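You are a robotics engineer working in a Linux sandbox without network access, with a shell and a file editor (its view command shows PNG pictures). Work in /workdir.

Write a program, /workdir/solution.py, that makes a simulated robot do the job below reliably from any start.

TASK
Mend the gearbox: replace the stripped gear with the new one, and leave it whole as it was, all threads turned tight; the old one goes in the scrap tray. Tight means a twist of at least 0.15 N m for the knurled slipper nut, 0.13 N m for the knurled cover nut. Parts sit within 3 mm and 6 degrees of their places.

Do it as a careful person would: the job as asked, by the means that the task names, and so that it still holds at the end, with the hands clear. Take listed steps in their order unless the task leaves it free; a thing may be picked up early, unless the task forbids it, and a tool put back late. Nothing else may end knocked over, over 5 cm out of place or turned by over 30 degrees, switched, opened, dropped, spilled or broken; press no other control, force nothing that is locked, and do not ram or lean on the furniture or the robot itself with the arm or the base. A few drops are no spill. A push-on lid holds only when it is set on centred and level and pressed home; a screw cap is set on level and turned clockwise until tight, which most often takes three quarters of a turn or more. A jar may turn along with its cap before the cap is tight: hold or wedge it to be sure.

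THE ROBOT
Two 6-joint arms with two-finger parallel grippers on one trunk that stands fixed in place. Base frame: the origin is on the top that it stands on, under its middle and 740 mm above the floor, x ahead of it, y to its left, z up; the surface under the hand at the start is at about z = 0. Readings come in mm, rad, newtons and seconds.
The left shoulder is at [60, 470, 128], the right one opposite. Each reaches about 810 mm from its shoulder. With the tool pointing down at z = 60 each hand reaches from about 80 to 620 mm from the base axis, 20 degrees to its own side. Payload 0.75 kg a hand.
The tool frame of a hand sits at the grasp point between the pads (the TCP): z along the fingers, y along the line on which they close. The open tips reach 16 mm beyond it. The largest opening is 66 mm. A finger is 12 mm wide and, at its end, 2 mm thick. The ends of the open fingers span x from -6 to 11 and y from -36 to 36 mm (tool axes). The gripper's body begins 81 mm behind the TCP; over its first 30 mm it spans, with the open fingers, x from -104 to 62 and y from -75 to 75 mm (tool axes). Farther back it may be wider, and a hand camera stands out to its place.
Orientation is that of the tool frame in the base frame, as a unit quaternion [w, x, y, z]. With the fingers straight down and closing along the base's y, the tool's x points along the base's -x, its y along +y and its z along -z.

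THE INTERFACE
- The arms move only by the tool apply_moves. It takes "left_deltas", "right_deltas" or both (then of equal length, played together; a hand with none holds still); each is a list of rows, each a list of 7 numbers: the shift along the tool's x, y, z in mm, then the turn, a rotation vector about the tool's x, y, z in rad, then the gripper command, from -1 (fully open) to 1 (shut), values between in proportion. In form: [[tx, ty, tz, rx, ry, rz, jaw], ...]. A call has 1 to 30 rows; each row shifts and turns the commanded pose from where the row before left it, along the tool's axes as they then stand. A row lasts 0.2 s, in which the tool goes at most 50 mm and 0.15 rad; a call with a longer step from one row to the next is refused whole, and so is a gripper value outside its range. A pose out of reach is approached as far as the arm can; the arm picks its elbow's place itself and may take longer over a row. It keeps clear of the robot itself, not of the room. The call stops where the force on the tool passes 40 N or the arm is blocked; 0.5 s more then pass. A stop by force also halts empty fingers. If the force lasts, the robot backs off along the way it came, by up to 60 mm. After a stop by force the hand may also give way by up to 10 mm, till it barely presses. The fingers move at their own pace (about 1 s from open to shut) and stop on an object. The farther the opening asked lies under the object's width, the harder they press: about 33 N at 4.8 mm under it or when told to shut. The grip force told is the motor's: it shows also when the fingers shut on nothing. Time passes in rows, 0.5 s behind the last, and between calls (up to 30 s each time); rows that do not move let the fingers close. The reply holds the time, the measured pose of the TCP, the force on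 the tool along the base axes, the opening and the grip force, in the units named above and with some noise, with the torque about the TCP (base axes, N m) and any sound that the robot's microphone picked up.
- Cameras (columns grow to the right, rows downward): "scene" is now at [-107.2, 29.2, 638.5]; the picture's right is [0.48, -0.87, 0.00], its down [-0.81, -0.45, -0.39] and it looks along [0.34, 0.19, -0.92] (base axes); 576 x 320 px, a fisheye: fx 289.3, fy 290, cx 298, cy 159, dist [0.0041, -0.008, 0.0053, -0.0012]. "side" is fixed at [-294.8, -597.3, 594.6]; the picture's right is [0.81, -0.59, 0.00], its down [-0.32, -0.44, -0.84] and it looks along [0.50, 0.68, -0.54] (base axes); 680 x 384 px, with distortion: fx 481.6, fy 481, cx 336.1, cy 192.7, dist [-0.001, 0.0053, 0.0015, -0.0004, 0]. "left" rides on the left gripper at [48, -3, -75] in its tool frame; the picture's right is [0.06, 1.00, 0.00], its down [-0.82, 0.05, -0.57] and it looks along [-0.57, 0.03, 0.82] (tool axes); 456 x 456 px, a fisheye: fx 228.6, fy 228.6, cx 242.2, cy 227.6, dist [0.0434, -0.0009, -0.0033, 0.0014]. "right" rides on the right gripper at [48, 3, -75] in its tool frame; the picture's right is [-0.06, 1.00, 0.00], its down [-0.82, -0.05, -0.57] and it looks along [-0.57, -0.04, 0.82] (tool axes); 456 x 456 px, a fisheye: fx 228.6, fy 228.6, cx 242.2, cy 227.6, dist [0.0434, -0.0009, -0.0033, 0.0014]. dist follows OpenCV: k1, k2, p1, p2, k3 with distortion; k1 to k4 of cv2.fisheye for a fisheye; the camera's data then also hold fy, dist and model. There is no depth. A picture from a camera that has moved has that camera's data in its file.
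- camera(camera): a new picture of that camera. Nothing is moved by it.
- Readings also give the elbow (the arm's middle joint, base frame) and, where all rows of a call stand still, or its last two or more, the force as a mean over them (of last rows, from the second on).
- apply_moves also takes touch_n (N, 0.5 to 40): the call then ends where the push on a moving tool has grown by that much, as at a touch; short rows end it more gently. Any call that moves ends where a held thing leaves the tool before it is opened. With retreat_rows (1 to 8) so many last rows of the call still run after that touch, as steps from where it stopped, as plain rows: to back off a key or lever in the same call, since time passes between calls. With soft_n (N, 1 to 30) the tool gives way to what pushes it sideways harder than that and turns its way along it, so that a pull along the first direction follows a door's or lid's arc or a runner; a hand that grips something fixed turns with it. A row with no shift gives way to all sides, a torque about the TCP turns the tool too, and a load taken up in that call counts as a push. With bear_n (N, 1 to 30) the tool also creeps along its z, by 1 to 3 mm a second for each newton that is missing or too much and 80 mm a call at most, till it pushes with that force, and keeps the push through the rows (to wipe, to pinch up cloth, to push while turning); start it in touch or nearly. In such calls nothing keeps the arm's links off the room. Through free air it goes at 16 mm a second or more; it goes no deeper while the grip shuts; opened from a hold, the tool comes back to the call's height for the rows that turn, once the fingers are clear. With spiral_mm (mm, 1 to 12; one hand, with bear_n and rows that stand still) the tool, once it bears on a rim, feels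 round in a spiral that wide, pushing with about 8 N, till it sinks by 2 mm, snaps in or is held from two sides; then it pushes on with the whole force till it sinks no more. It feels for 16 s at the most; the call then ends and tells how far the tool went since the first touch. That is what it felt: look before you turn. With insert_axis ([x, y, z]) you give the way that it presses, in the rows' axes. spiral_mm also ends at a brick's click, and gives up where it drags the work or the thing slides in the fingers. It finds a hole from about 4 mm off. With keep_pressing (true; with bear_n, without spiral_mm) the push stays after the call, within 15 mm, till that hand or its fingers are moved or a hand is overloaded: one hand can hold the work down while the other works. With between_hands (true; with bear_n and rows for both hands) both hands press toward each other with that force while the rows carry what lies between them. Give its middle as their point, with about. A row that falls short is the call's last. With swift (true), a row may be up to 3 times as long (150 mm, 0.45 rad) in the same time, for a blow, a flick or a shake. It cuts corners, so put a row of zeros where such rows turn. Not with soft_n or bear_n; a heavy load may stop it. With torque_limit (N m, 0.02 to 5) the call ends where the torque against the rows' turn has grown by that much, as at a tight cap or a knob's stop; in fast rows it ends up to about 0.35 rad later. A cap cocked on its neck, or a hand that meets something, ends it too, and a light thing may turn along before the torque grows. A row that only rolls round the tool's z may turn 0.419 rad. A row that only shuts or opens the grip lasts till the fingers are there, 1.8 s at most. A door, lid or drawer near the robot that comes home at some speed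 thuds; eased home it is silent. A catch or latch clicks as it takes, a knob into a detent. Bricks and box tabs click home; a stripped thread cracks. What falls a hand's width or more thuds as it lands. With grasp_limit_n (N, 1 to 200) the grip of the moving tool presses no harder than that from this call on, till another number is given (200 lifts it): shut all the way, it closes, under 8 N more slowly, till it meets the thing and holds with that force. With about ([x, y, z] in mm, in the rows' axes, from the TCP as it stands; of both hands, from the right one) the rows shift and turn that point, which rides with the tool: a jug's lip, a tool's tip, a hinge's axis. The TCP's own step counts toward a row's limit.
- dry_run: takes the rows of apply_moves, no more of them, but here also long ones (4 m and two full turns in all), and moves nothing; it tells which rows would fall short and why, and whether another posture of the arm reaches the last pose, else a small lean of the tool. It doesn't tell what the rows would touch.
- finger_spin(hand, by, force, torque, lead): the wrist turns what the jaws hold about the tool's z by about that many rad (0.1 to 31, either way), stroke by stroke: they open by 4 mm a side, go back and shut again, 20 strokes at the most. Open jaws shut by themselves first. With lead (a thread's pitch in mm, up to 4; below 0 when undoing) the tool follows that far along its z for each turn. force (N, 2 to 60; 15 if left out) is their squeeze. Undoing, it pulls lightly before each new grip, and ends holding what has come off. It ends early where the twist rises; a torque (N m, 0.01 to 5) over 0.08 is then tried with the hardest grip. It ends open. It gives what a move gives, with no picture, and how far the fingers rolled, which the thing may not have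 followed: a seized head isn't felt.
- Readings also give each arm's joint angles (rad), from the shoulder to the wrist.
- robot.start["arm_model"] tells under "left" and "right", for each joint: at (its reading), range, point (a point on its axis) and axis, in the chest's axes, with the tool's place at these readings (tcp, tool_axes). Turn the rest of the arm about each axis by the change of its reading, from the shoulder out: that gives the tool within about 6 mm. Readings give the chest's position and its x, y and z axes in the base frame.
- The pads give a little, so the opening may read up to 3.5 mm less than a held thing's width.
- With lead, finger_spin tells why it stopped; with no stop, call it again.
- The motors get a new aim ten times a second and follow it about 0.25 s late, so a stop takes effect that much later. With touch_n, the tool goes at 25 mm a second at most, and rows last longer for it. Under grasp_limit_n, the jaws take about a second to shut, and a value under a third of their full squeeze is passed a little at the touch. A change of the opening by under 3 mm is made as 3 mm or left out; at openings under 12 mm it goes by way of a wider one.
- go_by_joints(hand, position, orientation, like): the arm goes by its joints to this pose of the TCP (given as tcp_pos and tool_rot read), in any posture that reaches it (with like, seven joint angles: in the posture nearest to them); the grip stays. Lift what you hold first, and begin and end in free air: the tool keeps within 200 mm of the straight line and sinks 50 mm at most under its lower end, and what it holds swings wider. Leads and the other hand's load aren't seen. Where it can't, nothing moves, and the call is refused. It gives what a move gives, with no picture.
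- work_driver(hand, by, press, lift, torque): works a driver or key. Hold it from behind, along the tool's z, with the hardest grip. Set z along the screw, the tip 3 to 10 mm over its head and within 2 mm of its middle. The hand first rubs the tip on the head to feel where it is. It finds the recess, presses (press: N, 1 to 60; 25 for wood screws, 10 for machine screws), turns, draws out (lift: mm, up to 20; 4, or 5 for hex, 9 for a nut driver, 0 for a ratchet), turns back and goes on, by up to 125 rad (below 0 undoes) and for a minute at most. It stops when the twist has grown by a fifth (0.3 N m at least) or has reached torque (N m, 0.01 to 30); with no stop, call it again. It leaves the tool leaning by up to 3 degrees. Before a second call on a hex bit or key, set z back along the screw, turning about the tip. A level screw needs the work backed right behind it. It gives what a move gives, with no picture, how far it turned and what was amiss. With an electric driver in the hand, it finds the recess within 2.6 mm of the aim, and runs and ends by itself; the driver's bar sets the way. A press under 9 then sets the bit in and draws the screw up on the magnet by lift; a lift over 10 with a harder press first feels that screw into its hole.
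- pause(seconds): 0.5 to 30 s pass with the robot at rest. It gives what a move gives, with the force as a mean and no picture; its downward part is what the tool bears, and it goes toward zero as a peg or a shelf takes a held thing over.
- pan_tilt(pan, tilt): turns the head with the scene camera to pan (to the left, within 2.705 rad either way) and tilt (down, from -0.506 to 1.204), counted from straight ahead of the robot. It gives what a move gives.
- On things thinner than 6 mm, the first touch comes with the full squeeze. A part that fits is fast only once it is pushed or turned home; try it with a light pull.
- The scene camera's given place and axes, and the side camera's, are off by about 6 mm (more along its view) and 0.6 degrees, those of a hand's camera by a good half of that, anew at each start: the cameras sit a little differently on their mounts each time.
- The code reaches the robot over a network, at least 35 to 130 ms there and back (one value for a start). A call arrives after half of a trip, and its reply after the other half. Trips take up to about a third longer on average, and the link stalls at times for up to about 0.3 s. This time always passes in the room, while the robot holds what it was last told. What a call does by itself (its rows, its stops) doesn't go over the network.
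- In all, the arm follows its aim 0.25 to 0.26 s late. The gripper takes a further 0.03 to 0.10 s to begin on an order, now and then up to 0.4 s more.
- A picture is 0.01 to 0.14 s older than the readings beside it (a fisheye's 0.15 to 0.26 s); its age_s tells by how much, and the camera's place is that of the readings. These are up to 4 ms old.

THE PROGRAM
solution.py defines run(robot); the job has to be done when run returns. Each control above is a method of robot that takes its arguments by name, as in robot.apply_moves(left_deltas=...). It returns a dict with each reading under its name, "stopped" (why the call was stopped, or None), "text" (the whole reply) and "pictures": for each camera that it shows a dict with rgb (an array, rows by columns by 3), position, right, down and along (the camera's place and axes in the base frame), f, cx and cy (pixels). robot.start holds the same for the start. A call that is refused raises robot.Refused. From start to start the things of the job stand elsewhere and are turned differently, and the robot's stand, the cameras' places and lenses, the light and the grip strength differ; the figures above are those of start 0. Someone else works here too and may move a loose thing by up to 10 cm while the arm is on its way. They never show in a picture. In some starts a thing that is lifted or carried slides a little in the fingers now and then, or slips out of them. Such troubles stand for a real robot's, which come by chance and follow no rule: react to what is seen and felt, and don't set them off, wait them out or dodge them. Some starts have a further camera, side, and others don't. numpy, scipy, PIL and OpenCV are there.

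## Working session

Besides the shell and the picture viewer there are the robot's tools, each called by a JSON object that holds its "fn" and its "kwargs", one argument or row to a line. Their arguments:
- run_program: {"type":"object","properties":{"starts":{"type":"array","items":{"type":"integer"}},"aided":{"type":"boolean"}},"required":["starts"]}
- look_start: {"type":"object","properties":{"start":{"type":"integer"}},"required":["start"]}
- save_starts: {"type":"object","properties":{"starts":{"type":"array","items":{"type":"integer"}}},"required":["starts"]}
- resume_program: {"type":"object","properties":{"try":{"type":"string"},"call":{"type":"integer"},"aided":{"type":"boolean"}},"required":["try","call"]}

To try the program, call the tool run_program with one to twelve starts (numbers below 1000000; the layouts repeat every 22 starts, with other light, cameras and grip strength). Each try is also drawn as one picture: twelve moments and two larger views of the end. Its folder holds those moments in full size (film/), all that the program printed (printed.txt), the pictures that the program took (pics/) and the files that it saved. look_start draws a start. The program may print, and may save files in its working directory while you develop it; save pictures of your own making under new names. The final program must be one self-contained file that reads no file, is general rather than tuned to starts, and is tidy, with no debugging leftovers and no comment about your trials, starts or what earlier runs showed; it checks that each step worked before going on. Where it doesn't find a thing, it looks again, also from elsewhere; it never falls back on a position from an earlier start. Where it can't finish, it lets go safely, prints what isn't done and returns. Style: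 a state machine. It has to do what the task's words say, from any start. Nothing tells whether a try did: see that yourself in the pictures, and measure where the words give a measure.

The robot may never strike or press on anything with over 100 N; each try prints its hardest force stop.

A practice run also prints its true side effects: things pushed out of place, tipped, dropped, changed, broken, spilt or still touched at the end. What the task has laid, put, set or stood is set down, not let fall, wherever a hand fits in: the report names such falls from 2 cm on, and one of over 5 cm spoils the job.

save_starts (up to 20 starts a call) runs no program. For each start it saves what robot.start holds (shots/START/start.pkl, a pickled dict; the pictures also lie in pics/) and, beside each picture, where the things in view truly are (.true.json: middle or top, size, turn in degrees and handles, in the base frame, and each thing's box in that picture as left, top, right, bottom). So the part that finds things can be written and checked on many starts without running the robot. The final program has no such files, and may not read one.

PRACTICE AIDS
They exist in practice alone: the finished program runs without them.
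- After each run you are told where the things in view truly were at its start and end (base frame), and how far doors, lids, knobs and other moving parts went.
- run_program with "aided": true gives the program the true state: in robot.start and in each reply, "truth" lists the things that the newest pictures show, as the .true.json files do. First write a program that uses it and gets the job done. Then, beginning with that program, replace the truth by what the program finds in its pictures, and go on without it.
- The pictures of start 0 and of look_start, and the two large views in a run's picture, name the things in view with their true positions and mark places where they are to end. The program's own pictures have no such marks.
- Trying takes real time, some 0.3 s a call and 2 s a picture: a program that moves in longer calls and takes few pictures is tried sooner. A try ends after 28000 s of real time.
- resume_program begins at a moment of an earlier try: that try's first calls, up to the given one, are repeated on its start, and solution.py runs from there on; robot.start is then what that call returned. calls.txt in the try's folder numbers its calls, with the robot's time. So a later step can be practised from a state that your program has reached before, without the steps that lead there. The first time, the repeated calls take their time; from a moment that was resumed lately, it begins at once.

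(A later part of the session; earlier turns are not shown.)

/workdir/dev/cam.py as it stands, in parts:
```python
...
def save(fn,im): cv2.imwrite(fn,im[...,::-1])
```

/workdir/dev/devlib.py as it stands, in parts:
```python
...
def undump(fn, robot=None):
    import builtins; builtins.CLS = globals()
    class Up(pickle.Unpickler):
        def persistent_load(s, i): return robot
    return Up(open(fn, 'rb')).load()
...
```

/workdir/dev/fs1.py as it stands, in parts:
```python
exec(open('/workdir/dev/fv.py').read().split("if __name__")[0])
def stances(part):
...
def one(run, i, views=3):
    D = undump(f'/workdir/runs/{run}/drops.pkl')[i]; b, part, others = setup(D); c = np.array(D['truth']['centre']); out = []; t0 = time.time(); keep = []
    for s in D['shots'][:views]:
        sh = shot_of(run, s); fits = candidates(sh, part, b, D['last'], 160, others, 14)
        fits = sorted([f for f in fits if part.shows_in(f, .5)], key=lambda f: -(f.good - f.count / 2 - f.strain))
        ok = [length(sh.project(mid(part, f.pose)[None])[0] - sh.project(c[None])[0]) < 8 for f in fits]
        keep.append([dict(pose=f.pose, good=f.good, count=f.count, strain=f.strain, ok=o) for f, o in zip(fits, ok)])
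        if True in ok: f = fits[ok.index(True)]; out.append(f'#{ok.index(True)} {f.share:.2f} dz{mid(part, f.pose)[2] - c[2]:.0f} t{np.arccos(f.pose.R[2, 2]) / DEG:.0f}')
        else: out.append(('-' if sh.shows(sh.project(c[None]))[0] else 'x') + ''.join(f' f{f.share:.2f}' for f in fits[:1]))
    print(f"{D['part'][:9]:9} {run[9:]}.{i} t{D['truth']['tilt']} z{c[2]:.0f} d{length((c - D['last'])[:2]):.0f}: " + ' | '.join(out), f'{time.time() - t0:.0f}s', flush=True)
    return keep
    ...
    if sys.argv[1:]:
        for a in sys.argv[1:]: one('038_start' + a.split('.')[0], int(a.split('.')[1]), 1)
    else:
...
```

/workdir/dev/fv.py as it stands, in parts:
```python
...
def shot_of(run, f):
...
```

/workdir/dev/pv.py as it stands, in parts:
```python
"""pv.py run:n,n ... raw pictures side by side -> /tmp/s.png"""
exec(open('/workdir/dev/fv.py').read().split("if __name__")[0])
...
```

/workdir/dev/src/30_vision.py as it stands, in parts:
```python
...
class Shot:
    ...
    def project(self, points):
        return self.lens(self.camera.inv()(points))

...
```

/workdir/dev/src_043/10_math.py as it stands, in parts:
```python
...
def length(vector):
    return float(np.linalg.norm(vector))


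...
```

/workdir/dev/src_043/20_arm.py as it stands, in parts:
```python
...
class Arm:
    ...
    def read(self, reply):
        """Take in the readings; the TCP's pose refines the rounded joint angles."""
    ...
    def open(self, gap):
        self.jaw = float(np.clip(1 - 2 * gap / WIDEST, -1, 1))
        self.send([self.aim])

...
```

```bash
cd /workdir/dev; grep -n -A150 "== unscrew cover nut" /workdir/runs/043_start189/log.txt | grep -v " box " | cut -c1-150 | head -110
```

```text
26:  48 == unscrew cover nut t=100
29-  56     grasp felt 0.0 miss [0.6 0.2 -0.0 -0.3 0.2 0.1] gap 18.7 31.9
30-  57     turn 1.00 rise 0.16 twist -0.01 gap 18.7 grip 31.5 [6.8, 10.0, 8.5] 
32-  63     grasp felt 0.0 miss [-0.4 -0.3 -0.8 -0.1 0.2 -0.1] gap 18.7 31.5
33-  64     turn 1.00 rise 0.32 twist -0.01 gap 18.7 grip 32.4 [-4.9, -6.8, -0.3] 
35-  75     grasp felt 0.0 miss [-1.3 -0.5 -0.6 -0.1 0.3 0.0] gap 18.7 31.6
36-  76     turn 1.00 rise 0.48 twist -0.03 gap 18.7 grip 32.2 [-4.5, -5.2, -0.8] 
38-  85     grasp felt 0.0 miss [-0.2 0.0 -1.4 0.1 0.1 0.1] gap 19.1 17.8
39-  86     turn 1.00 rise 0.64 twist 0.04 gap 19.1 grip 17.1 [1.2, 1.4, 0.8] 
41-  94     grasp felt 0.0 miss [-2.8 -1.0 -1.4 -0.7 0.7 0.2] gap 18.7 16.8
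42-  95     turn 1.00 rise 0.80 twist 0.02 gap 18.7 grip 17.1 [-5.3, -6.1, -0.9] 
44- 103     grasp felt 0.0 miss [-0.4 -0.0 1.0 -0.1 0.2 0.1] gap 18.7 18.1
45- 104     turn 1.00 rise 0.96 twist -0.02 gap 18.7 grip 17.6 [8.2, 11.0, 5.2] 
47- 111     grasp felt 0.0 miss [-0.6 -0.3 -0.6 0.0 0.1 -0.1] gap 18.7 18.0
48- 112     turn 1.00 rise 1.12 twist -0.06 gap 18.7 grip 17.8 [-4.2, -5.9, 0.8] 
50- 120     grasp felt 0.0 miss [0.4 0.3 0.7 0.0 0.2 0.0] gap 18.7 18.0
51- 121     turn 1.00 rise 1.28 twist -0.04 gap 18.7 grip 17.1 [-0.3, -1.5, 0.3] 
53- 128     grasp felt 0.0 miss [0.1 0.4 -0.2 0.1 -0.1 -0.1] gap 18.7 18.6
54- 129     turn 1.00 rise 1.43 twist -0.01 gap 18.7 grip 18.6 [-2.7, -2.9, -0.4] 
56- 135     grasp felt 0.0 miss [0.1 0.3 -0.7 -0.2 0.3 -0.0] gap 18.7 17.5
57- 136     turn 1.00 rise 1.59 twist -0.01 gap 18.7 grip 16.8 [6.4, 8.1, 5.7] 
59- 143     grasp felt 0.0 miss [-1.2 -0.5 -1.0 -0.3 0.3 -0.1] gap 19.1 17.9
60- 144     turn 1.00 rise 1.75 twist -0.04 gap 19.1 grip 19.2 [4.9, 5.1, 0.8] 
62- 149     grasp felt 0.0 miss [-0.2 0.2 0.1 0.1 -0.0 0.0] gap 19.1 17.6
63- 150     turn 1.00 rise 1.91 twist -0.01 gap 19.1 grip 17.7 [8.5, 10.8, 7.0] 
65- 159     grasp felt 0.0 miss [0.2 0.6 -1.6 0.0 -0.1 -0.2] gap 19.1 17.7
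66- 160     turn 1.00 rise 2.07 twist 0.02 gap 19.1 grip 17.3 [2.6, 4.3, 2.4] 
68- 166     grasp felt 0.0 miss [-0.2 -0.1 1.3 -0.1 0.1 -0.2] gap 19.1 18.8
69- 167     turn 1.00 rise 2.23 twist 0.01 gap 19.1 grip 18.7 [4.2, 6.5, 4.1] 
71- 172     grasp felt 0.0 miss [-0.4 0.0 0.1 -0.1 0.0 -0.2] gap 19.1 18.5
72- 173     turn 1.00 rise 2.39 twist -0.02 gap 19.1 grip 18.2 [-3.4, -3.7, -0.7] 
74- 179     grasp felt 0.0 miss [0.1 -0.1 -0.4 -0.2 0.1 -0.0] gap 18.7 17.4
75- 180     turn 1.00 rise 2.55 twist 0.01 gap 18.7 grip 17.1 [9.3, 12.3, 5.5] 
77- 185     grasp felt 0.0 miss [0.1 0.1 2.5 0.0 0.0 0.1] gap 18.7 17.6
78- 186     turn 1.00 rise 2.71 twist -0.04 gap 18.7 grip 17.7 [1.5, 2.8, -0.1] 
80- 193     grasp felt 0.0 miss [0.6 0.5 -0.1 -0.0 -0.1 -0.2] gap 18.7 17.7
81- 194     turn 1.00 rise 2.87 twist -0.02 gap 18.7 grip 18.3 [-9.5, -11.0, 0.4] 
83- 201     grasp felt 0.0 miss [-0.3 -0.2 0.7 -0.3 -0.1 0.0] gap 18.7 17.7
84- 202     turn 1.00 rise 3.03 twist 0.03 gap 18.7 grip 17.9 [6.0, 7.3, 8.3] 
86- 209     grasp felt 0.0 miss [0.2 -0.0 -0.6 -0.0 0.2 0.1] gap 18.7 18.5
87- 210     turn 1.00 rise 3.19 twist -0.04 gap 18.7 grip 18.1 [1.4, 3.5, 0.0] 
89- 215     grasp felt 0.0 miss [-0.9 -0.4 0.1 -0.2 0.2 -0.0] gap 18.7 17.7
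90- 216     turn 1.00 rise 3.34 twist -0.04 gap 18.7 grip 17.4 [-3.3, -3.2, 1.3] 
92- 225     grasp felt 0.0 miss [0.7 0.3 0.6 0.0 -0.2 -0.0] gap 18.7 18.6
93- 226     turn 1.00 rise 3.50 twist -0.09 gap 18.7 grip 18.3 [8.6, 11.4, 6.2] 
95- 233     grasp felt 0.0 miss [0.0 0.1 -0.6 0.0 -0.1 0.0] gap 19.1 18.7
96- 234     turn 1.00 rise 3.66 twist -0.04 gap 19.1 grip 18.9 [1.0, 1.8, 0.3] 
98- 240     grasp felt 0.0 miss [0.3 0.4 1.0 0.1 0.0 -0.2] gap 19.1 17.7
99- 241     turn 1.00 rise 3.82 twist 0.01 gap 19.1 grip 17.0 [6.8, 9.7, 5.3] 
101- 247     grasp felt 0.0 miss [-0.3 0.1 0.5 -0.2 0.1 -0.2] gap 19.1 17.9
102- 248     turn 1.00 rise 3.98 twist -0.02 gap 19.1 grip 18.1 [10.0, 14.2, 5.1] 
104- 254     grasp felt 0.0 miss [0.5 0.1 1.0 0.3 -0.2 -0.2] gap 19.1 17.8
105- 255     turn 1.00 rise 4.14 twist -0.00 gap 19.1 grip 18.4 [3.6, 6.1, 5.2] 
107- 262     grasp felt 0.0 miss [0.4 0.2 0.3 -0.1 -0.1 -0.3] gap 19.1 18.0
108- 263     turn 1.00 rise 4.30 twist -0.03 gap 19.1 grip 18.5 [8.0, 10.8, 5.3] 
110- 269     grasp felt 0.0 miss [0.0 0.0 -1.6 -0.3 0.0 -0.2] gap 19.1 17.5
111- 270     turn 1.00 rise 4.46 twist -0.04 gap 18.7 grip 17.2 [-5.1, -6.5, -0.3] 
113- 277     grasp felt 0.0 miss [-1.2 -0.3 0.4 -0.4 0.5 0.0] gap 18.7 18.4
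114- 278     turn 1.00 rise 4.62 twist -0.02 gap 18.7 grip 18.7 [-8.1, -10.0, -2.3] 
116- 289     grasp felt 0.0 miss [-0.8 -0.1 -0.3 -0.0 -0.1 0.1] gap 18.7 17.5
117- 290     turn 1.00 rise 4.78 twist -0.02 gap 18.7 grip 17.7 [-10.2, -11.0, 1.0] 
119- 296     grasp felt 0.0 miss [0.3 0.4 0.4 -0.1 0.1 -0.0] gap 18.7 17.4
120- 297     turn 1.00 rise 4.94 twist -0.02 gap 18.7 grip 17.3 [0.9, 2.6, 1.8] 
122- 304     grasp felt 0.0 miss [0.0 0.4 -0.6 -0.1 0.0 0.1] gap 18.7 17.0
123- 305     turn 1.00 rise 5.10 twist -0.00 gap 18.7 grip 17.8 [5.9, 9.0, 8.2] 
125- 314     grasp felt 0.0 miss [0.2 0.5 -0.3 0.2 -0.1 0.1] gap 18.7 17.4
126- 315     turn 1.00 rise 5.25 twist -0.02 gap 18.7 grip 17.5 [2.8, 3.7, 5.0] 
128- 320     grasp felt 0.0 miss [-0.5 -0.2 -1.0 -0.1 0.1 -0.0] gap 18.7 17.2
129- 321     turn 1.00 rise 5.41 twist -0.05 gap 18.7 grip 17.6 [7.1, 9.2, 7.7] 
131- 326     grasp felt 0.0 miss [0.4 0.4 0.4 0.1 -0.0 -0.1] gap 18.7 17.2
132- 327     turn 1.00 rise 5.57 twist 0.02 gap 18.7 grip 17.0 [6.8, 10.1, 4.1] 
134- 334     grasp felt 0.0 miss [0.4 0.5 1.8 0.2 -0.1 -0.1] gap 18.7 17.5
135- 335     turn 1.00 rise 5.73 twist -0.01 gap 18.7 grip 17.1 [6.6, 9.2, 8.2] 
137- 341     grasp felt 0.0 miss [-0.2 0.3 1.1 -0.0 -0.0 -0.1] gap 18.7 18.6
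138- 342     turn 1.01 rise 5.89 twist -0.00 gap 18.7 grip 18.5 [-8.1, -10.9, 0.2] 
139- 343     press -7.0 -> -0.7  [2.6, 4.2, -1.5]
141- 348     grasp felt 0.0 miss [-0.4 -0.2 -0.4 -0.2 0.1 0.1] gap 18.7 17.3
142- 349     turn 1.00 rise 6.00 twist 0.00 gap 18.7 grip 17.6 [4.2, 6.5, 8.1] 
143- 350     press -7.0 -> -4.6  [-2.0, -1.9, -3.4]
144- 351     press -7.0 -> -2.4  [10.6, 13.8, 2.1]
146- 362     ! grasp the fingers are 0 mm apart on it []
147- 362   TROUBLE the fingers are 0 mm apart on it
148- 362     grip right [-34.1 -9.0 1.0] onward True
149- 362 == recover cover nut t=557
150: 364 == unscrew cover nut t=562
153- 371     ! grasp the fingers are 0 mm apart on it []
154- 371   TROUBLE the fingers are 0 mm apart on it
155- 371     grip right [-24.2 -9.0 1.4] onward True
156- 371 == recover cover nut t=572
157: 373 == unscrew cover nut t=576
159- 378     ! sight_gearbox the gearbox is not where it was [(39, 99), (39, 99)]
160- 378   TROUBLE the gearbox is not where it was
161- 378     grip right [-24.0 -9.0 1.4] onward True
162- 378 == recover cover nut t=582
163- 380 == look_round cover nut t=586
164: 383 == unscrew cover nut t=592
167- 391     ! grasp the fingers are 0 mm apart on it []
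168- 391   TROUBLE the fingers are 0 mm apart on it
169- 391     grip right [-24.2 -9.0 1.4] onward True
170- 391 == recover cover nut t=609
171: 393 == unscrew cover nut t=614
174- 403     ! grasp the fingers are 0 mm apart on it []
175- 403   TROUBLE the fingers are 0 mm apart on it
176- 403     grip right [-24.1 -9.0 1.4] onward True
177- 403 == give_up cover nut t=627
178- 403 == recover cover nut t=627
```

```bash
cat /tmp/fs1.out | cut -c1-130 | head -80
```

```text
cover nut 48.0 t90 z10 d40: #0 0.64 dz-5 t75 | #0 0.87 dz-2 t95 | #0 0.77 dz-1 t54 12s
stripped  48.7 t33 z20 d30: #0 0.87 dz-4 t31 | #0 0.76 dz-5 t30 | #0 0.83 dz0 t31 9s
cover nut 49.0 t0 z106 d13: #0 0.76 dz15 t21 | #0 0.87 dz1 t1 | #0 0.61 dz3 t29 15s
spring    49.4 t90 z7 d175: #0 0.98 dz6 t67 | #0 1.00 dz-2 t61 | x 10s
stripped  49.7 t123 z24 d75: - f0.88 | - f0.87 | #0 0.73 dz-2 t52 11s
stripped  54.7 t169 z9 d92: #0 0.96 dz4 t19 | - | #0 0.92 dz7 t26 13s
slipper n 56.2 t90 z12 d106: x f0.75 | #3 0.73 dz-4 t67 | #0 0.84 dz-3 t91 11s
spring    56.4 t0 z26 d11: #0 0.95 dz-7 t59 | #0 0.95 dz-6 t41 | #0 0.94 dz-5 t40 18s
friction  56.6 t27 z11 d34: #0 0.96 dz-2 t29 | #0 0.85 dz7 t36 | #0 0.84 dz7 t30 10s
stripped  56.7 t153 z15 d20: #0 0.68 dz5 t17 | #0 0.72 dz4 t19 | #0 0.79 dz6 t44 11s
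cover nut 67.0 t0 z145 d13: #0 0.71 dz0 t18 | #0 1.00 dz0 t1 | #0 0.70 dz0 t16 21s
slipper n 67.2 t0 z39 d23: - f0.60 | - | - 12s
collar    69.3 t90 z10 d73: #0 0.88 dz-5 t57 | #0 0.89 dz-4 t80 | #0 0.89 dz11 t84 17s
spring    69.4 t90 z19 d72: #0 0.86 dz4 t65 | #0 0.98 dz16 t82 | #0 1.00 dz14 t87 10s
stripped  76.7 t0 z34 d57: - f0.67 | - f0.74 | #2 0.66 dz-7 t54 8s
spring    78.4 t90 z7 d74: - | - | #0 0.90 dz1 t82 8s
friction  78.6 t19 z9 d47: #0 0.94 dz-4 t22 | #0 0.98 dz-7 t22 | #0 0.94 dz-4 t19 6s
pressure  87.5 t23 z12 d125: x f0.65 | #0 0.66 dz7 t25 | #0 0.63 dz3 t22 7s
cover nut 89.0 t0 z145 d17: #0 1.00 dz0 t2 | #0 1.00 dz2 t3 | #0 0.70 dz2 t20 15s
collar    89.3 t90 z10 d61: #0 0.76 dz-0 t45 | #1 0.82 dz-0 t83 | #0 0.79 dz-5 t82 10s
pressure  89.5 t143 z10 d85: - f0.59 | #1 0.60 dz2 t23 | - f0.61 11s
stripped  89.7 t0 z34 d34: - f0.73 | #0 0.73 dz-9 t11 | #0 0.93 dz-7 t7 8s
slipper n 48.2 t0 z6 d14: #0 0.80 dz-6 t10 | - f0.79 | #0 1.00 dz-6 t6 14s
collar    48.3 t180 z4 d23: #0 0.67 dz5 t23 | - | #0 0.74 dz5 t21 14s
spring    48.4 t0 z19 d16: #0 1.00 dz-2 t75 | #0 0.86 dz14 t85 | - 10s
pressure  48.5 t0 z6 d10: #0 0.64 dz1 t4 | - f0.91 | #0 0.63 dz7 t6 6s
friction  48.6 t0 z2 d1: #0 1.00 dz-2 t3 | #0 1.00 dz0 t2 | #0 1.00 dz-1 t3 6s
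slipper n 49.2 t0 z6 d11: #0 0.85 dz-3 t16 | #0 1.00 dz-5 t3 | - 13s
collar    49.3 t0 z16 d12: #0 0.72 dz5 t51 | #0 0.64 dz5 t45 | - f0.92 14s
pressure  49.5 t180 z6 d41: #0 0.64 dz3 t28 | #0 0.64 dz7 t6 | #0 0.60 dz6 t6 10s
friction  49.6 t180 z13 d38: #0 0.98 dz-6 t6 | #0 0.96 dz-2 t18 | #0 0.96 dz-2 t3 8s
cover nut 54.0 t0 z7 d78: #1 0.72 dz2 t61 | #0 1.00 dz-3 t4 | #0 1.00 dz-5 t8 14s
slipper n 54.2 t180 z6 d26: #1 1.00 dz7 t46 | #0 1.00 dz0 t7 | - f0.67 10s
collar    54.3 t0 z4 d12: #0 0.91 dz5 t20 | - | - f0.89 9s
spring    54.4 t0 z19 d24: #0 1.00 dz14 t56 | #0 1.00 dz-1 t45 | #0 0.95 dz-12 t58 9s
pressure  54.5 t0 z6 d10: - f0.70 | #3 0.60 dz3 t0 | - f0.94 7s
friction  54.6 t0 z2 d161: #0 1.00 dz6 t1 | #0 0.91 dz6 t1 | x f0.67 8s
cover nut 56.0 t0 z7 d7: #0 0.85 dz0 t20 | - f0.63 | #0 0.77 dz2 t42 8s
collar    56.3 t0 z16 d10: #0 0.62 dz7 t45 | - f0.53 | #0 0.79 dz5 t27 13s
pressure  56.5 t180 z6 d159: #2 0.55 dz9 t15 | #0 0.59 dz9 t3 | x f0.52 6s
cover nut 58.0 t0 z7 d64: #0 0.87 dz1 t28 | #0 0.80 dz2 t31 | #0 0.76 dz2 t54 13s
cover nut 65.0 t0 z7 d9: #0 0.83 dz-2 t26 | #0 0.85 dz1 t7 | #0 0.72 dz4 t34 12s
collar    67.3 t180 z4 d76: #4 0.92 dz4 t81 | - f0.63 | - f0.79 9s
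spring    67.4 t0 z7 d18: #0 1.00 dz-4 t50 | #0 1.00 dz-0 t67 | #0 0.98 dz-2 t44 7s
pressure  67.5 t0 z6 d6: #0 0.65 dz5 t5 | #0 0.70 dz7 t45 | - f0.59 7s
friction  67.6 t0 z2 d3: #0 1.00 dz0 t2 | #0 1.00 dz-0 t3 | #0 1.00 dz3 t2 5s
stripped  67.7 t180 z6 d36: #0 0.69 dz1 t4 | #0 0.70 dz5 t3 | #0 0.69 dz-1 t8 10s
cover nut 69.0 t0 z7 d3: #0 1.00 dz-4 t3 | #0 0.83 dz-2 t15 | #0 0.73 dz1 t73 12s
slipper n 69.2 t180 z18 d33: #0 1.00 dz-4 t7 | #0 0.98 dz10 t5 | - f0.79 13s
pressure  69.5 t0 z6 d16: #0 0.86 dz-1 t1 | #0 0.65 dz5 t3 | #0 0.76 dz1 t2 9s
friction  69.6 t0 z2 d80: #0 1.00 dz2 t2 | #0 1.00 dz1 t4 | #0 1.00 dz1 t2 6s
stripped  69.7 t0 z6 d24: - f0.75 | #0 0.85 dz-2 t4 | #0 0.94 dz7 t6 8s
cover nut 76.0 t0 z7 d9: #0 0.87 dz-2 t13 | #1 0.72 dz3 t32 | #2 0.74 dz1 t58 12s
slipper n 76.2 t180 z6 d24: #0 1.00 dz-6 t11 | #0 1.00 dz-6 t12 | - f1.00 12s
collar    76.3 t0 z4 d81: #3 0.70 dz4 t43 | #0 0.54 dz8 t75 | - f0.73 10s
spring    76.4 t180 z19 d76: #0 0.98 dz-3 t73 | #0 1.00 dz-2 t85 | #0 0.98 dz-15 t49 10s
friction  76.6 t0 z2 d12: - f1.00 | - f1.00 | - f1.00 5s
cover nut 78.0 t0 z7 d2: #0 0.86 dz3 t78 | #0 0.74 dz2 t60 | #0 0.75 dz3 t79 9s
slipper n 78.2 t0 z6 d19: #0 1.00 dz-5 t6 | #2 0.74 dz5 t30 | #0 1.00 dz-6 t5 8s
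collar    78.3 t180 z4 d24: #0 1.00 dz3 t13 | - | #0 1.00 dz4 t13 8s
pressure  78.5 t180 z18 d101: x f0.71 | #0 0.63 dz-5 t11 | - 8s
stripped  78.7 t0 z6 d101: #0 0.96 dz-5 t2 | - f0.62 | #0 0.95 dz8 t2 11s
cover nut 87.0 t0 z7 d74: #0 0.80 dz0 t25 | #0 0.83 dz-1 t30 | #0 0.74 dz2 t43 15s
slipper n 87.2 t0 z6 d9: #2 0.67 dz3 t52 | #0 0.91 dz-7 t8 | #0 0.78 dz-3 t23 15s
collar    87.3 t0 z4 d1: #0 0.71 dz4 t56 | #0 0.74 dz4 t25 | #0 0.80 dz2 t23 16s
spring    87.4 t0 z7 d3: #0 0.93 dz1 t61 | #0 0.98 dz-2 t69 | #0 0.95 dz-3 t82 10s
friction  87.6 t0 z2 d52: #0 0.88 dz3 t4 | #0 1.00 dz-1 t3 | #0 0.86 dz-2 t4 7s
stripped  87.7 t0 z6 d69: #0 0.77 dz-2 t6 | #0 0.73 dz11 t16 | #0 0.79 dz-0 t7 12s
slipper n 89.2 t0 z6 d24: #0 0.68 dz6 t39 | #0 0.83 dz23 t17 | #0 0.71 dz5 t38 13s
spring    89.4 t0 z7 d34: #0 1.00 dz-1 t57 | #0 0.89 dz-3 t77 | #0 0.95 dz-6 t79 7s
friction  89.6 t0 z2 d2: #0 1.00 dz0 t3 | #0 1.00 dz-0 t1 | #0 1.00 dz-0 t2 6s
```

```bash
cd /workdir/dev; cat > /tmp/p.py <<'E'
import glob, re
for d in sorted(glob.glob('/workdir/runs/04[0-3]_*')):
    out = []; seq = None; name = ''
    for l in open(d + '/log.txt'):
        w = l.split()
        if len(w) < 2: continue
        if w[1] == '==': name = w[2] + w[3][:1] if w[2] == 'unscrew' else ''; out += ['|' + w[3][:1]] * bool(name)
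        if not name: continue
        if w[1] == 'turn': rise = w[4]; out += [''] * 0; new = True
        if w[1] == 'press': out.append((f' {rise}:' if new else ',') + f'{-float(w[4]):.1f}'); new = False
        if 'TROUBLE' in l: out.append('!' + w[-1])
    print(d[14:17], d[23:], ''.join(out)[:200])
E
python /tmp/p.py | head -50; grep -n -B8 -A14 "held fast" /workdir/runs/043_start193/log.txt | cut -c1-150 | head -40
```

```text
040 111 |c 6.50:7.1,8.2|s 7.88:3.7,4.3
040 113 |c 6.50:5.5,5.6|s 7.88:7.1,5.6
040 115 |c 6.50:2.9,3.8|s 7.88:5.3,5.3
040 120 |c 6.50:4.5,6.5|s 7.88:7.7,7.5
040 122 |c 6.50:5.0,4.9|s 7.88:5.2,5.7
040 124 |c 6.50:7.1,6.6|s 7.88:3.9,5.1
040 125 |c 6.50:5.5,6.3|s 7.88:6.0,5.1
040 128 |c 6.50:5.7,4.8|s 7.88:7.9,7.1
040 129 |c 6.50:7.6,7.5|s 7.88:6.6,6.8
040 35 |c 6.50:4.6,0.6 6.50:3.7,4.7|s 7.88:3.5,2.8!one|s!one|s 7.88:4.7,6.4
040 38 |c 6.50:5.0,4.9|s 7.88:6.1,6.9
040 55 |c 6.50:6.5,6.7|s 7.88:3.0,5.0
041 132 |c 6.50:9.1,6.8|s 7.88:7.4,7.2
041 134 |c 6.50:7.4,5.9|s 7.88:5.3,6.0
041 136 |c 6.50:4.7,4.6|s 7.88:7.9,7.5
041 138 |c 6.50:8.3,5.6|s 7.88:8.0,7.7
041 139 |c 6.50:6.8,3.5|s 7.88:8.8,6.6
041 140 |c 6.50:6.7,7.8|s 7.88:4.0,4.0
041 141 |c 6.50:5.3,5.7|s 7.88:6.3,9.1
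041 143 |c 6.50:5.5,4.9|s 7.88:10.0,3.0
041 145 |c!it|c!it|c!it|c!it|c!it
041 149 |c 6.50:7.0,7.3|s 7.88:7.9,6.4
041 152 |c 6.50:5.1,4.1|s 7.88:6.1,6.5
041 153 |c 6.50:7.0,7.5|s 7.88:5.6,5.6
042 155 |c 6.00:0.1 6.00:7.0,6.1|s 7.25:-0.0 7.25:5.9,6.6
042 158 |c 5.85:-0.1 6.00:6.6,7.1|s 7.25:0.1 7.25:2.7,4.6
042 164 |c 6.00:0.1 6.00:6.1,5.1|s 7.25:0.2 7.25:5.2,7.5
042 166 |c 6.00:0.3 6.00:5.1,5.7|s 7.25:0.1 7.25:2.4,4.0
042 168 |c 6.00:0.0 6.00:7.1,8.1|s 7.25:-0.0 7.25:6.5,7.8
042 174 |c 6.00:-0.0 6.00:1.5,1.8 6.00:6.4,5.7|s 7.16:0.1 7.25:0.1 7.25:8.4,8.4
043 179 |c 6.00:4.7,5.8|s 7.25:-0.0 7.25:4.8,5.0
043 181 |c 6.00:9.8,9.1|s 7.25:0.3 7.25:7.9,6.9
043 182 |c 5.85:0.0 6.00:6.8,5.9|s 7.25:0.2 7.25:7.3,5.9
043 184 |c 5.91:-0.0 6.00:-0.0 6.00:5.1,5.1|s 7.15:0.0 7.25:-0.0 7.25:4.9,5.3
043 185 |c 5.82:0.0 5.95:0.1 6.00:0.1 6.00:5.9,5.7|s 7.25:-0.0 7.25:4.4,3.1
043 187 |c 6.00:0.2 6.00:5.6,6.4|s 7.17:3.9,0.9 7.25:0.5 7.25:5.5,10.4
043 189 |c 5.89:0.7 6.00:4.6,2.4!it|c!it|c!was|c!it|c!it
043 191 |c 6.00:0.1 6.00:6.4,7.1|s 7.25:0.0 7.25:6.8,4.8
043 192 |c 6.00:-0.0 6.00:5.5,5.9|s 7.25:0.1 7.25:8.2,8.1
043 193 |c 5.96:0.1 6.00:5.6,6.5|s 7.23:2.5,2.9!fast|s 7.25:0.6 7.25:6.8,4.0
043 194 |c 6.00:-0.1 6.00:6.0,5.8|s 7.10:0.0 7.25:0.0 7.25:5.1,5.9
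043 195 |c 5.94:0.0 6.00:3.8,5.8|s 7.25:-0.0 7.25:5.4,4.8
173- 367     box 138/144 [0.1 0.1 -0.0] z-0.1 T[146, 46] y-63 t0
174- 369     grasp felt 0.0 miss [-0.3 0.3 0.5 -0.1 -0.1 -0.1] gap 21.7 18.4
175- 370     turn 1.40 rise 6.95 twist -0.02 gap 21.7 grip 18.0 [1.6, 7.3, 3.2] 
176- 373     box 140/146 [0.1 -0.2 0.0] z-0.1 T[146, 46] y-63 t0
177- 376     grasp felt 0.0 miss [0.1 -0.0 -0.0 0.0 -0.0 0.1] gap 22.0 17.4
178- 377     turn 1.40 rise 7.23 twist -0.03 gap 22.0 grip 17.6 [3.7, 13.3, 8.3] 
179- 378     press -7.0 -> -2.5  [5.3, 20.4, 4.9]
180- 379     press -7.0 -> -2.9  [3.8, 15.5, 1.5]
181: 381   TROUBLE it is held fast
182- 381     grip right [85.9 15.0 1.4] onward True
183- 381 == recover slipper nut t=712
184- 383 == unscrew slipper nut t=716
185- 386     box 139/146 [0.0 0.1 0.0] z-0.0 T[146, 46] y-63 t0
186- 388     box 142/147 [-0.4 0.4 0.0] z0.0 T[146, 46] y-63 t0
187- 391     grasp felt 0.0 miss [0.2 0.1 -0.3 0.1 -0.1 -0.1] gap 21.7 23.2
188- 392     turn 1.40 rise 7.25 twist 0.03 gap 21.7 grip 23.0 [4.4, 14.2, 10.4] 
189- 393     press -7.0 -> -0.6  [2.3, 6.1, -3.3]
190- 396     box 137/146 [0.5 -1.0 -0.4] z-0.1 T[146, 46] y-64 t0
191- 399     grasp felt 0.0 miss [0.4 -0.6 -0.2 -0.0 -0.1 -0.2] gap 21.7 23.1
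192- 400     turn 1.39 rise 7.25 twist 0.00 gap 21.7 grip 23.1 [2.6, 7.7, 3.0] 
193- 401     press -7.0 -> -6.8  [4.1, 16.2, 4.0]
194- 402     press -7.0 -> -4.0  [-1.2, -3.5, -4.0]
195- 405     held 30/37 [0.7 -0.4 0.2] [-3.5 -0.4 1.2] tilt 2.9 gap 21.7 foot 145.3  T[149, 48] y-30 t2 z[145.0, 157.0]
```

```bash
cd /workdir/dev; export OMP_NUM_THREADS=1
cat > fs2.py <<'E'
exec(open('/workdir/dev/fs1.py').read().split("if __name__")[0].replace('''.split("''', 'XX')) if 0 else None
src = open('/workdir/dev/fs1.py').read(); exec(src[:src.rindex('if __name__')])
tiles = []
for a in sys.argv[1:]:
    run, i = '038_start' + a.split('.')[0], int(a.split('.')[1]); D = undump(f'/workdir/runs/{run}/drops.pkl')[i]; c = np.array(D['truth']['centre']); row = []
    for s in D['shots']:
        sh = shot_of(run, s); u = sh.project(c[None])[0]; r = 229 * 26 / length(c - sh.camera.p); sc = 100 / r
        row.append(cv2.warpAffine(sh.rgb, np.array([[sc, 0, 100 - u[0] * sc], [0, sc, 100 - u[1] * sc]]), (200, 200), flags=cv2.INTER_CUBIC))
    tiles.append(np.hstack(row + [np.zeros((200, 200, 3), np.uint8)] * (5 - len(row))))
Image.fromarray(np.vstack(tiles)).save('/tmp/s.png')
E
python fs2.py 48.0 49.4 78.4 89.3 56.2 69.3
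```

```text
(no output)
```

View /tmp/s.png

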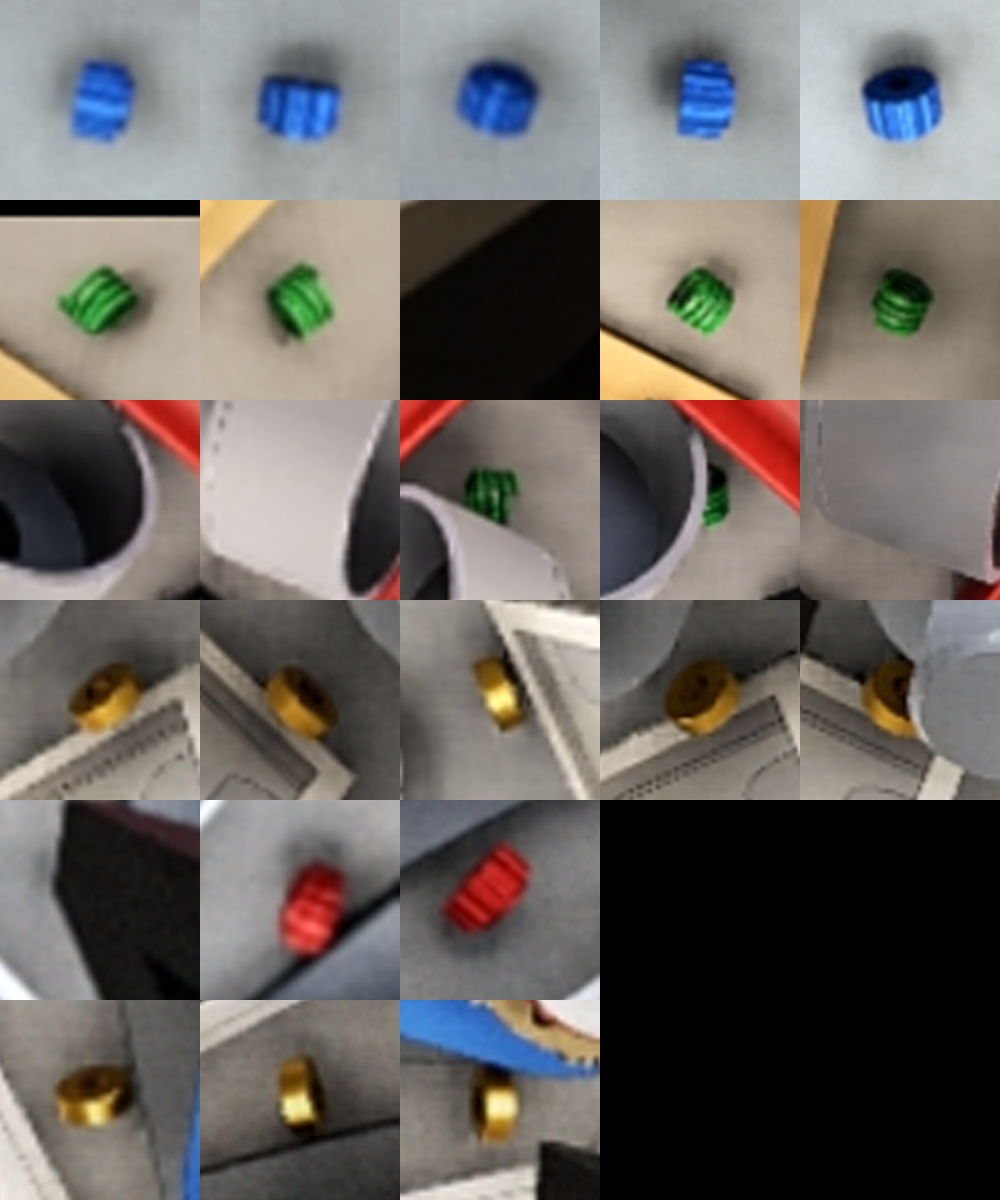

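```bash
cd /workdir/dev; awk '/== take_off cover/{p=1} /== unscrew slipper/{p=0} p' /workdir/runs/043_start194/log.txt | cut -c1-150 | head -50; echo ...; awk '/== pick_up collar/{p=1} /== screw_on/{p=0} p' /workdir/runs/043_start194/log.txt | grep -v -E "tint| box " | cut -c1-150 | head -90
```

```text
 122 == take_off cover t=261
 126     box 110/159 110/159 [-0.5 0.7 -0.3] z0.2 T[168, 18] y-63 t0
 128     box 84/130 84/130 [0.9 0.7 -0.3] z0.2 T[168, 18] y-63 t0
 131     grasp felt 0.0 miss [0.1 0.3 0.6 -0.1 -0.0 -0.1] gap 32.3 24.2
 132   !! 132 apply_moves stopped in row 16 (left hand): the held thing left the tool; the commanded pose is now the measured one ['stopped in row 16 
 132   TROUBLE stopped in row 16 (left hand): the held thing left the tool; the commanded pose is now the measured one
 132     grip left [90.0 6.0 0.0] onward True
 132 == recover cover t=284
 135 == find cover t=288
 138     box 62/94 61/95 [0.7 -0.7 -0.1] z0.0 T[168, 18] y-63 t0
 138     rise 12/59 20/60 18/65 19/78 None T[179, 0] y-59 t4 z[72.0, 153.0]
 141     ! sight_gearbox the gearbox is not where it was [(42, 121), (26, 106)]
 141   TROUBLE the gearbox is not where it was
 141 == recover cover t=306
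 143 == look_round cover t=309
 146 == find cover t=315
 149     box 53/94 53/94 [-0.2 0.2 0.1] z0.0 T[168, 18] y-63 t0
 149     rise 11/59 18/60 20/65 21/78 None T[179, 0] y-59 t4 z[72.0, 153.0]
 152     box 45/121 26/107 [0.0 0.0 0.0] z0.0 T[168, 18] y-63 t0
 152     rise 18/78 24/78 35/96 36/96 None T[179, 0] y-59 t4 z[72.0, 153.0]
 155     box 49/88 49/89 [-1.0 -0.5 0.3] z0.1 T[168, 18] y-63 t0
 155       tint [217.  211.  208.5] 0.001
 155     rise 20/57 32/57 32/57 30/58 5.1 T[179, 0] y-59 t4 z[72.0, 153.0]
 155 == take_off cover t=349
 159     box 63/75 [0.1 0.2 -0.1] z0.0 T[168, 18] y-63 t0
 161     box 59/67 [0.6 -0.0 0.4] z0.0 T[168, 18] y-63 t0
 163     grasp felt 0.0 miss [-0.6 -0.3 -0.9 0.1 -0.1 -0.3] gap 32.6 24.2
 165     held 14/67 46/70 [0.9 -2.0 -2.1] [-7.0 -2.1 49.1] tilt 9.8 gap 32.6 foot 142.6 ASKEW T[179, 0] y-59 t2 z[144.0, 220.0]
 165     grip left [90.0 6.0 0.0] onward True
 165 == set_down cover t=369
 168     held 30/64 31/70 [0.8 0.2 -2.0] [-6.3 -1.9 47.1] tilt 12.0 gap 32.6 foot 26.7 ASKEW T[259, 98] y71 t3 z[26.0, 103.0]
 170     press 5.0 -> 4.8 foot 7.2 off [84.6 66.0] [-0.1, -0.5, -1.1]
 171     press 5.0 -> 5.6 foot 1.6 off [83.9 67.3] [-0.3, -0.6, -1.7]
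 172     press 5.0 -> 2.1 foot -0.5 off [84.2 66.9] [0.5, 0.4, 0.7]
 173     press 5.0 -> 0.9 foot -1.4 off [84.9 66.0] [-0.8, 3.9, 1.7]
 176     ! sight_loose it is not where it was [(42, 79), (41, 79)]
 176   TROUBLE it is not where it was
 176 == recover cover t=392
 178 == find cover t=398
 181       tint [197.5 191.5 192.5] 0.004
...
 549 == pick_up collar t=1053
 552     loose 44/46 [-0.4 0.6 0.0] [275.6 197.3 0.0] T[282, 194] y-157 t0 z[0.0, 7.0]
 554     loose 41/46 [-0.3 -0.3 0.0] [275.3 197.0 0.0] T[282, 194] y-157 t0 z[0.0, 7.0]
 556     press 5.0 -> 3.4  [-1.4, 3.1, 1.5]
 557     press 5.0 -> -0.1  [-3.3, 6.6, 6.0]
 558     grasp felt 0.4 miss [-0.1 -0.1 0.7 0.4 0.4 0.2] gap 18.6 23.9
 560     held 29/34 [0.5 0.2 0.1] [-0.7 0.2 0.4] tilt 0.5 gap 18.6 foot 20.4  T[281, 195] y-157 t0 z[20.0, 27.0]
 560     grip left [60.0 6.0 0.0] onward False
 560 == put_on collar t=1072
 562     held 17/34 15/34 [0.8 -0.3 0.1] [0.1 -0.1 0.5] tilt 1.3 gap 18.6 foot 139.3 ASKEW T[170, 15] y-18 t1 z[137.0, 144.0]
 562   TROUBLE it sits askew in the fingers
 562 == recover collar t=1078
 564 == set_down collar t=1081
 566     held 27/34 27/34 [-0.8 0.1 -0.1] [-0.7 0.0 0.4] tilt 0.3 gap 18.6 foot 25.5 ASKEW T[285, 191] y-112 t1 z[24.0, 31.0]
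 568     press 5.0 -> 6.0 foot 5.9 off [110.3 177.7] [0.7, -1.7, -1.5]
 569     press 5.0 -> 4.0 foot 1.9 off [109.1 179.1] [-2.1, 3.4, -0.5]
 570     press 5.0 -> 0.5 foot 1.4 off [108.9 179.3] [-2.5, 4.9, 6.4]
 573     loose 39/46 [0.4 -0.7 0.0] [274.5 197.6 0.0] T[280, 195] y-112 t0 z[0.0, 7.0]
 573 == pick_up collar t=1097
 576     loose 43/46 [-0.3 0.4 0.0] [274.2 198.0 0.0] T[280, 195] y-112 t0 z[0.0, 7.0]
 578     ! sight_loose it is not where it was [(0, 46), (1, 43)]
 578   TROUBLE it is not where it was
 578     grip left [60.0 6.0 0.0] onward False
 578 == recover collar t=1106
 581 == find collar t=1114
 584 == pick_up collar t=1120
 587     loose 38/46 [0.5 -1.5 0.0] [283.6 168.4 0.0] T[289, 166] y-112 t0 z[0.0, 7.0]
 589     loose 39/46 [0.2 0.1 0.0] [283.8 168.5 0.0] T[289, 166] y-112 t0 z[0.0, 7.0]
 591     press 5.0 -> 3.1  [-1.0, 1.4, 0.7]
 592     press 5.0 -> 0.2  [-2.6, 3.7, 3.0]
 593     grasp felt 0.6 miss [0.8 1.9 1.0 0.7 0.5 -0.0] gap 18.6 23.8
 595     held 25/34 25/34 [0.1 0.6 0.0] [-3.6 0.1 0.3] tilt 0.3 gap 18.6 foot 20.7  T[290, 166] y-113 t0 z[20.0, 27.0]
 595     grip left [30.0 9.0 0.0] onward False
 595 == put_on collar t=1139
 597     held 15/34 16/34 [0.0 0.0 0.0] [-3.6 0.1 0.3] tilt 1.3 gap 18.6 foot 140.4 ASKEW T[170, 17] y-47 t1 z[139.0, 146.0]
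 597   TROUBLE it sits askew in the fingers
 597 == recover collar t=1143
 599 == set_down collar t=1146
 601     held 26/34 26/34 [0.6 -0.3 0.1] [-3.0 -0.2 0.4] tilt 1.2 gap 18.6 foot 24.9 ASKEW T[283, 193] y-155 t1 z[24.0, 32.0]
 603     press 5.0 -> 5.2 foot 5.7 off [111.0 179.3] [-2.3, 4.5, -1.8]
 604     press 5.0 -> 5.1 foot 0.6 off [110.2 180.7] [-2.6, 4.7, -0.9]
 605     press 5.0 -> 0.2 foot 0.4 off [110.2 180.5] [-4.6, 7.3, 6.9]
 608     loose 40/46 [0.3 -0.5 0.0] [275.8 198.7 0.0] T[282, 195] y-156 t0 z[0.0, 7.0]
 608 == pick_up collar t=1163
 611     loose 42/46 [0.0 -0.2 0.0] [275.8 198.5 0.0] T[282, 195] y-156 t0 z[0.0, 7.0]
 613     loose 41/46 [0.1 -0.0 0.0] [275.9 198.4 0.0] T[282, 195] y-156 t0 z[0.0, 7.0]
 615     press 5.0 -> 3.3  [-0.4, 0.4, 2.0]
 616     press 5.0 -> 0.0  [-3.9, 5.1, 8.9]
 617     grasp felt 0.2 miss [2.0 -0.8 0.6 0.3 -0.2 0.0] gap 18.6 23.8
 619     held 24/34 25/34 [0.0 1.8 -0.0] [-2.5 -0.1 0.3] tilt 0.5 gap 18.6 foot 19.3  T[282, 195] y-157 t1 z[19.0, 26.0]
 619     grip left [60.0 6.0 0.0] onward False
 619 == put_on collar t=1179
 621     held 18/34 18/34 [0.3 -0.1 0.0] [-2.2 -0.2 0.3] tilt 1.3 gap 18.6 foot 137.8  T[169, 16] y-18 t1 z[137.0, 144.0]
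 623     held 20/34 22/34 [-0.1 0.2 -0.0] [-2.3 -0.0 0.3] tilt 0.6 gap 18.6 foot 138.7  T[170, 17] y-18 t1 z[138.0, 145.0]
 627     press 7.0 -> 4.2 foot 129.5 off [-0.5 0.1] [-1.1, 3.1, -2.4]
 628     press 7.0 -> 7.3 foot 122.2 off [-0.5 0.0] [-0.1, 0.8, -1.6]
 631     press 6.6 -> 2.4 foot 115.2 off [0.0 -0.7] [-1.5, 5.7, -1.5]
 632     press 4.2 -> 0.0 foot 115.2 off [-0.0 -0.6] [-1.5, 2.9, -0.2]
 635     rise 13/25 14/28 7/30 17/46 None T[169, 16] y-18 t0 z[114.0, 121.0]
 635 == pick_up slipper nut t=1205
 638     loose 46/46 [0.1 0.7 0.0] [192.1 143.7 0.0] T[197, 141] y81 t0 z[0.0, 11.0]
 640     loose 45/46 [0.2 -0.5 0.0] [192.3 143.2 0.0] T[197, 141] y81 t0 z[0.0, 11.0]
 642     press 5.0 -> 2.3  [-2.3, 5.2, 0.7]
 643     press 5.0 -> 0.1  [0.5, 1.3, 5.2]
 644     grasp felt 0.3 miss [-1.6 0.3 0.2 0.3 0.5 0.5] gap 22.0 24.1
 646     held 33/37 [0.5 -0.6 0.1] [-4.3 0.1 0.4] tilt 0.3 gap 22.0 foot 20.8  T[196, 141] y81 t0 z[21.0, 32.0]
 646     grip left [134.2 9.0 2.1] onward False
 646 == put_on slipper nut t=1222
 648     held 21/37 21/37 [1.0 -0.1 0.2] [-3.4 0.1 0.6] tilt 1.0 gap 22.0 foot 141.0 ASKEW T[168, 17] y-169 t1 z[140.0, 152.0]
 648   TROUBLE it sits askew in the fingers
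 648 == recover slipper nut t=1228
 650 == set_down slipper nut t=1230
 652     held 33/38 [-1.1 -0.0 -0.2] [-4.4 0.0 0.4] tilt 0.2 gap 22.0 foot 25.8 ASKEW T[214, 136] y83 t1 z[25.0, 37.0]
 654     press 5.0 -> 6.5 foot 4.2 off [42.9 121.1] [0.6, -1.2, -1.3]
 655     press 5.0 -> 3.8 foot 0.3 off [42.5 121.7] [0.0, -0.5, 2.8]
 656     press 5.0 -> -0.0 foot 0.3 off [42.5 121.7] [-2.7, 6.4, 8.4]
 659     loose 45/46 [0.1 0.1 0.0] [207.0 141.1 0.0] T[212, 138] y83 t0 z[0.0, 11.0]
 659 == pick_up slipper nut t=1247
 662     loose 41/46 [0.4 -0.2 0.0] [207.4 140.9 0.0] T[212, 138] y83 t0 z[0.0, 11.0]
 664     loose 39/46 [0.1 0.0 0.0] [207.4 140.9 0.0] T[212, 138] y83 t0 z[0.0, 11.0]
 666     press 5.0 -> 1.2  [-0.2, 0.9, 5.1]
 667     press 5.0 -> -0.0  [-1.7, 5.4, 4.0]
 668     grasp felt 1.0 miss [-0.4 0.4 0.8 0.3 0.5 -0.3] gap 21.6 24.0
 670     held 31/37 [0.7 0.0 -0.1] [-1.4 0.2 0.5] tilt 0.6 gap 21.6 foot 20.6  T[211, 139] y83 t0 z[20.0, 31.0]
 670     grip left [-43.7 -9.0 2.1] onward False
 670 == put_on slipper nut t=1264
 672     held 32/37 [0.7 -0.1 -0.1] [-0.6 0.0 0.4] tilt 0.1 gap 21.6 foot 141.3  T[168, 18] y29 t0 z[140.0, 151.0]
 674     held 29/36 [-0.1 0.0 0.0] [-0.7 0.1 0.5] tilt 0.4 gap 21.6 foot 138.6  T[169, 15] y28 t0 z[137.0, 149.0]
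 677     press 7.0 -> 1.5 foot 131.9 off [5.1 -1.9] [-0.7, 2.7, 0.9]
 678     press 6.6 -> 0.0 foot 131.9 off [5.1 -2.1] [-2.9, 7.7, 0.0]
```

```bash
cd /workdir/dev; for s in 181 185 192 193; do echo "== $s"; grep -E "wring|tighten|^ +[0-9. -]+\]" /workdir/runs/043_start$s/log.txt | tail -6 | cut -c1-170; done; grep -B14 "screw on\|TROUBLE the gearbox" /workdir/runs/043_start187/log.txt | cut -c1-140 | tail -16
```

```text
== 181
 655     wring [0.11 0.1  0.11 0.06 0.08 0.09 0.17 0.19 0.24 0.22 0.23 0.18 0.17 0.2  0.15 0.11] gap 22.0
 675     wring [0.13 0.11 0.14 0.08 0.04 0.06 0.1  0.11 0.2  0.18 0.24 0.25 0.25 0.28] gap 21.8
 675     tighten True 0.259 T[387, -69] y19 t0 z[121.0, 132.0] T[389, -72] y115 t0 z[0.0, 131.0]
 813     wring [0.13 0.12 0.17 0.1  0.16 0.12 0.1  0.03 0.05 0.08 0.13 0.13 0.22 0.22 0.12 0.21] gap 18.6
 835     wring [0.15 0.22 0.2  0.18 0.1  0.16 0.12 0.06 0.06 0.02 0.06 0.07 0.1  0.12 0.2  0.16] gap 18.7
 835     tighten True 0.2 T[361, -19] y-44 t0 z[99.0, 112.0] T[387, -72] y116 t0 z[0.0, 131.0]
== 185
1120     wring [0.07 0.08 0.12 0.14 0.2  0.16 0.19 0.18 0.2  0.19 0.3  0.27] gap 21.6
1120     tighten True 0.254 T[145, 21] y-122 t0 z[121.0, 132.0] T[146, 24] y-115 t0 z[0.0, 131.0]
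1540     wring [0.11 0.19 0.19 0.22 0.13 0.18 0.12 0.1  0.09 0.1  0.06 0.07 0.08 0.18 0.18 0.21] gap 18.7
1561     wring [0.12 0.2  0.23 0.21 0.23 0.17 0.22 0.14 0.16 0.07 0.06 0.06 0.1  0.1  0.24 0.16] gap 18.7
1561     tighten True 0.224 T[122, -30] y-106 t0 z[99.0, 112.0] T[146, 24] y-115 t0 z[0.0, 131.0]
== 192
 633     wring [0.13 0.12 0.12 0.   0.12 0.09 0.11 0.17 0.22 0.21 0.26 0.29] gap 21.4
 633     tighten True 0.252 T[163, 60] y13 t0 z[121.0, 132.0] T[162, 63] y-68 t0 z[0.0, 131.0]
 760     wring [0.08 0.11 0.09 0.17 0.21 0.19 0.19 0.16 0.17 0.13 0.08 0.11 0.07 0.09 0.02 0.06] gap 18.8
 782     wring [0.1  0.09 0.1  0.12 0.12 0.21 0.23 0.19 0.19 0.17 0.17 0.09 0.1  0.11 0.07 0.06] gap 18.8
 782     tighten True 0.207 T[184, 8] y176 t0 z[99.0, 112.0] T[162, 63] y-68 t0 z[0.0, 131.0]
== 193
 932     wring [0.16 0.23 0.27 0.26] gap 21.7
 932     tighten True 0.253 T[153, 40] y-61 t0 z[121.0, 132.0] T[152, 43] y-68 t0 z[0.0, 131.0]
1119     wring [0.2  0.23 0.21 0.2  0.18 0.16 0.14 0.14 0.11 0.09 0.1  0.09 0.1  0.14 0.18 0.23] gap 18.5
1141     wring [0.14 0.16 0.19 0.22 0.19 0.15 0.12 0.15 0.14 0.07 0.07 0.03 0.04 0.15 0.18 0.19] gap 18.5
1141     tighten True 0.215 T[174, -12] y-147 t0 z[99.0, 112.0] T[151, 43] y-68 t0 z[0.0, 131.0]
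 994     grasp felt 0.0 miss [0.2 -0.3 -0.9 -0.0 -0.0 -0.2] gap 18.9 18.2
 995     turn -5.39 rise 0.85 twist -0.03 gap 18.6 grip 19.2 [-5.1, 7.1, -2.2] 
 998     box 87/98 [0.1 0.3 -0.1] z-0.1 T[382, -10] y72 t0
1000     grasp felt 0.0 miss [-0.3 0.0 -0.8 0.1 0.1 0.1] gap 18.9 17.8
1001     turn -5.39 rise 0.00 twist -0.02 gap 18.6 grip 19.4 [10.7, -13.3, 5.3] 
1004     box 75/85 [-0.1 0.0 0.3] z-0.1 T[382, -9] y72 t0 
1010     grasp felt 0.0 miss [-0.3 0.7 -0.1 0.3 -0.1 0.0] gap 18.9 17.7
1011   !! 1011 apply_moves stopped in row 6 (left hand): the torque grew by the amount asked; the commanded pose is now the measured one ['s
1011     turn -1.15 rise 0.00 twist -0.12 gap 18.9 grip 17.1 [2.6, -2.9, 1.4] stall
1014     box 67/76 [-0.1 -0.2 0.0] z-0.2 T[382, -9] y72 t0 
1017     grasp felt 0.0 miss [0.1 -0.7 0.4 -0.3 -0.2 0.3] gap 18.6 33.0
1027     wring [0.06 0.1  0.13 0.13 0.2  0.2  0.23 0.22 0.27 0.27] gap 18.3
1027     tighten True 0.253 T[400, 47] y-19 t0 z[99.0, 112.0] T[382, -9] y72 t0 z[0.0, 131.0]
1030     ! sight_gearbox the gearbox is not where it was [(12, 14)]
1030   TROUBLE the gearbox is not where it was
```

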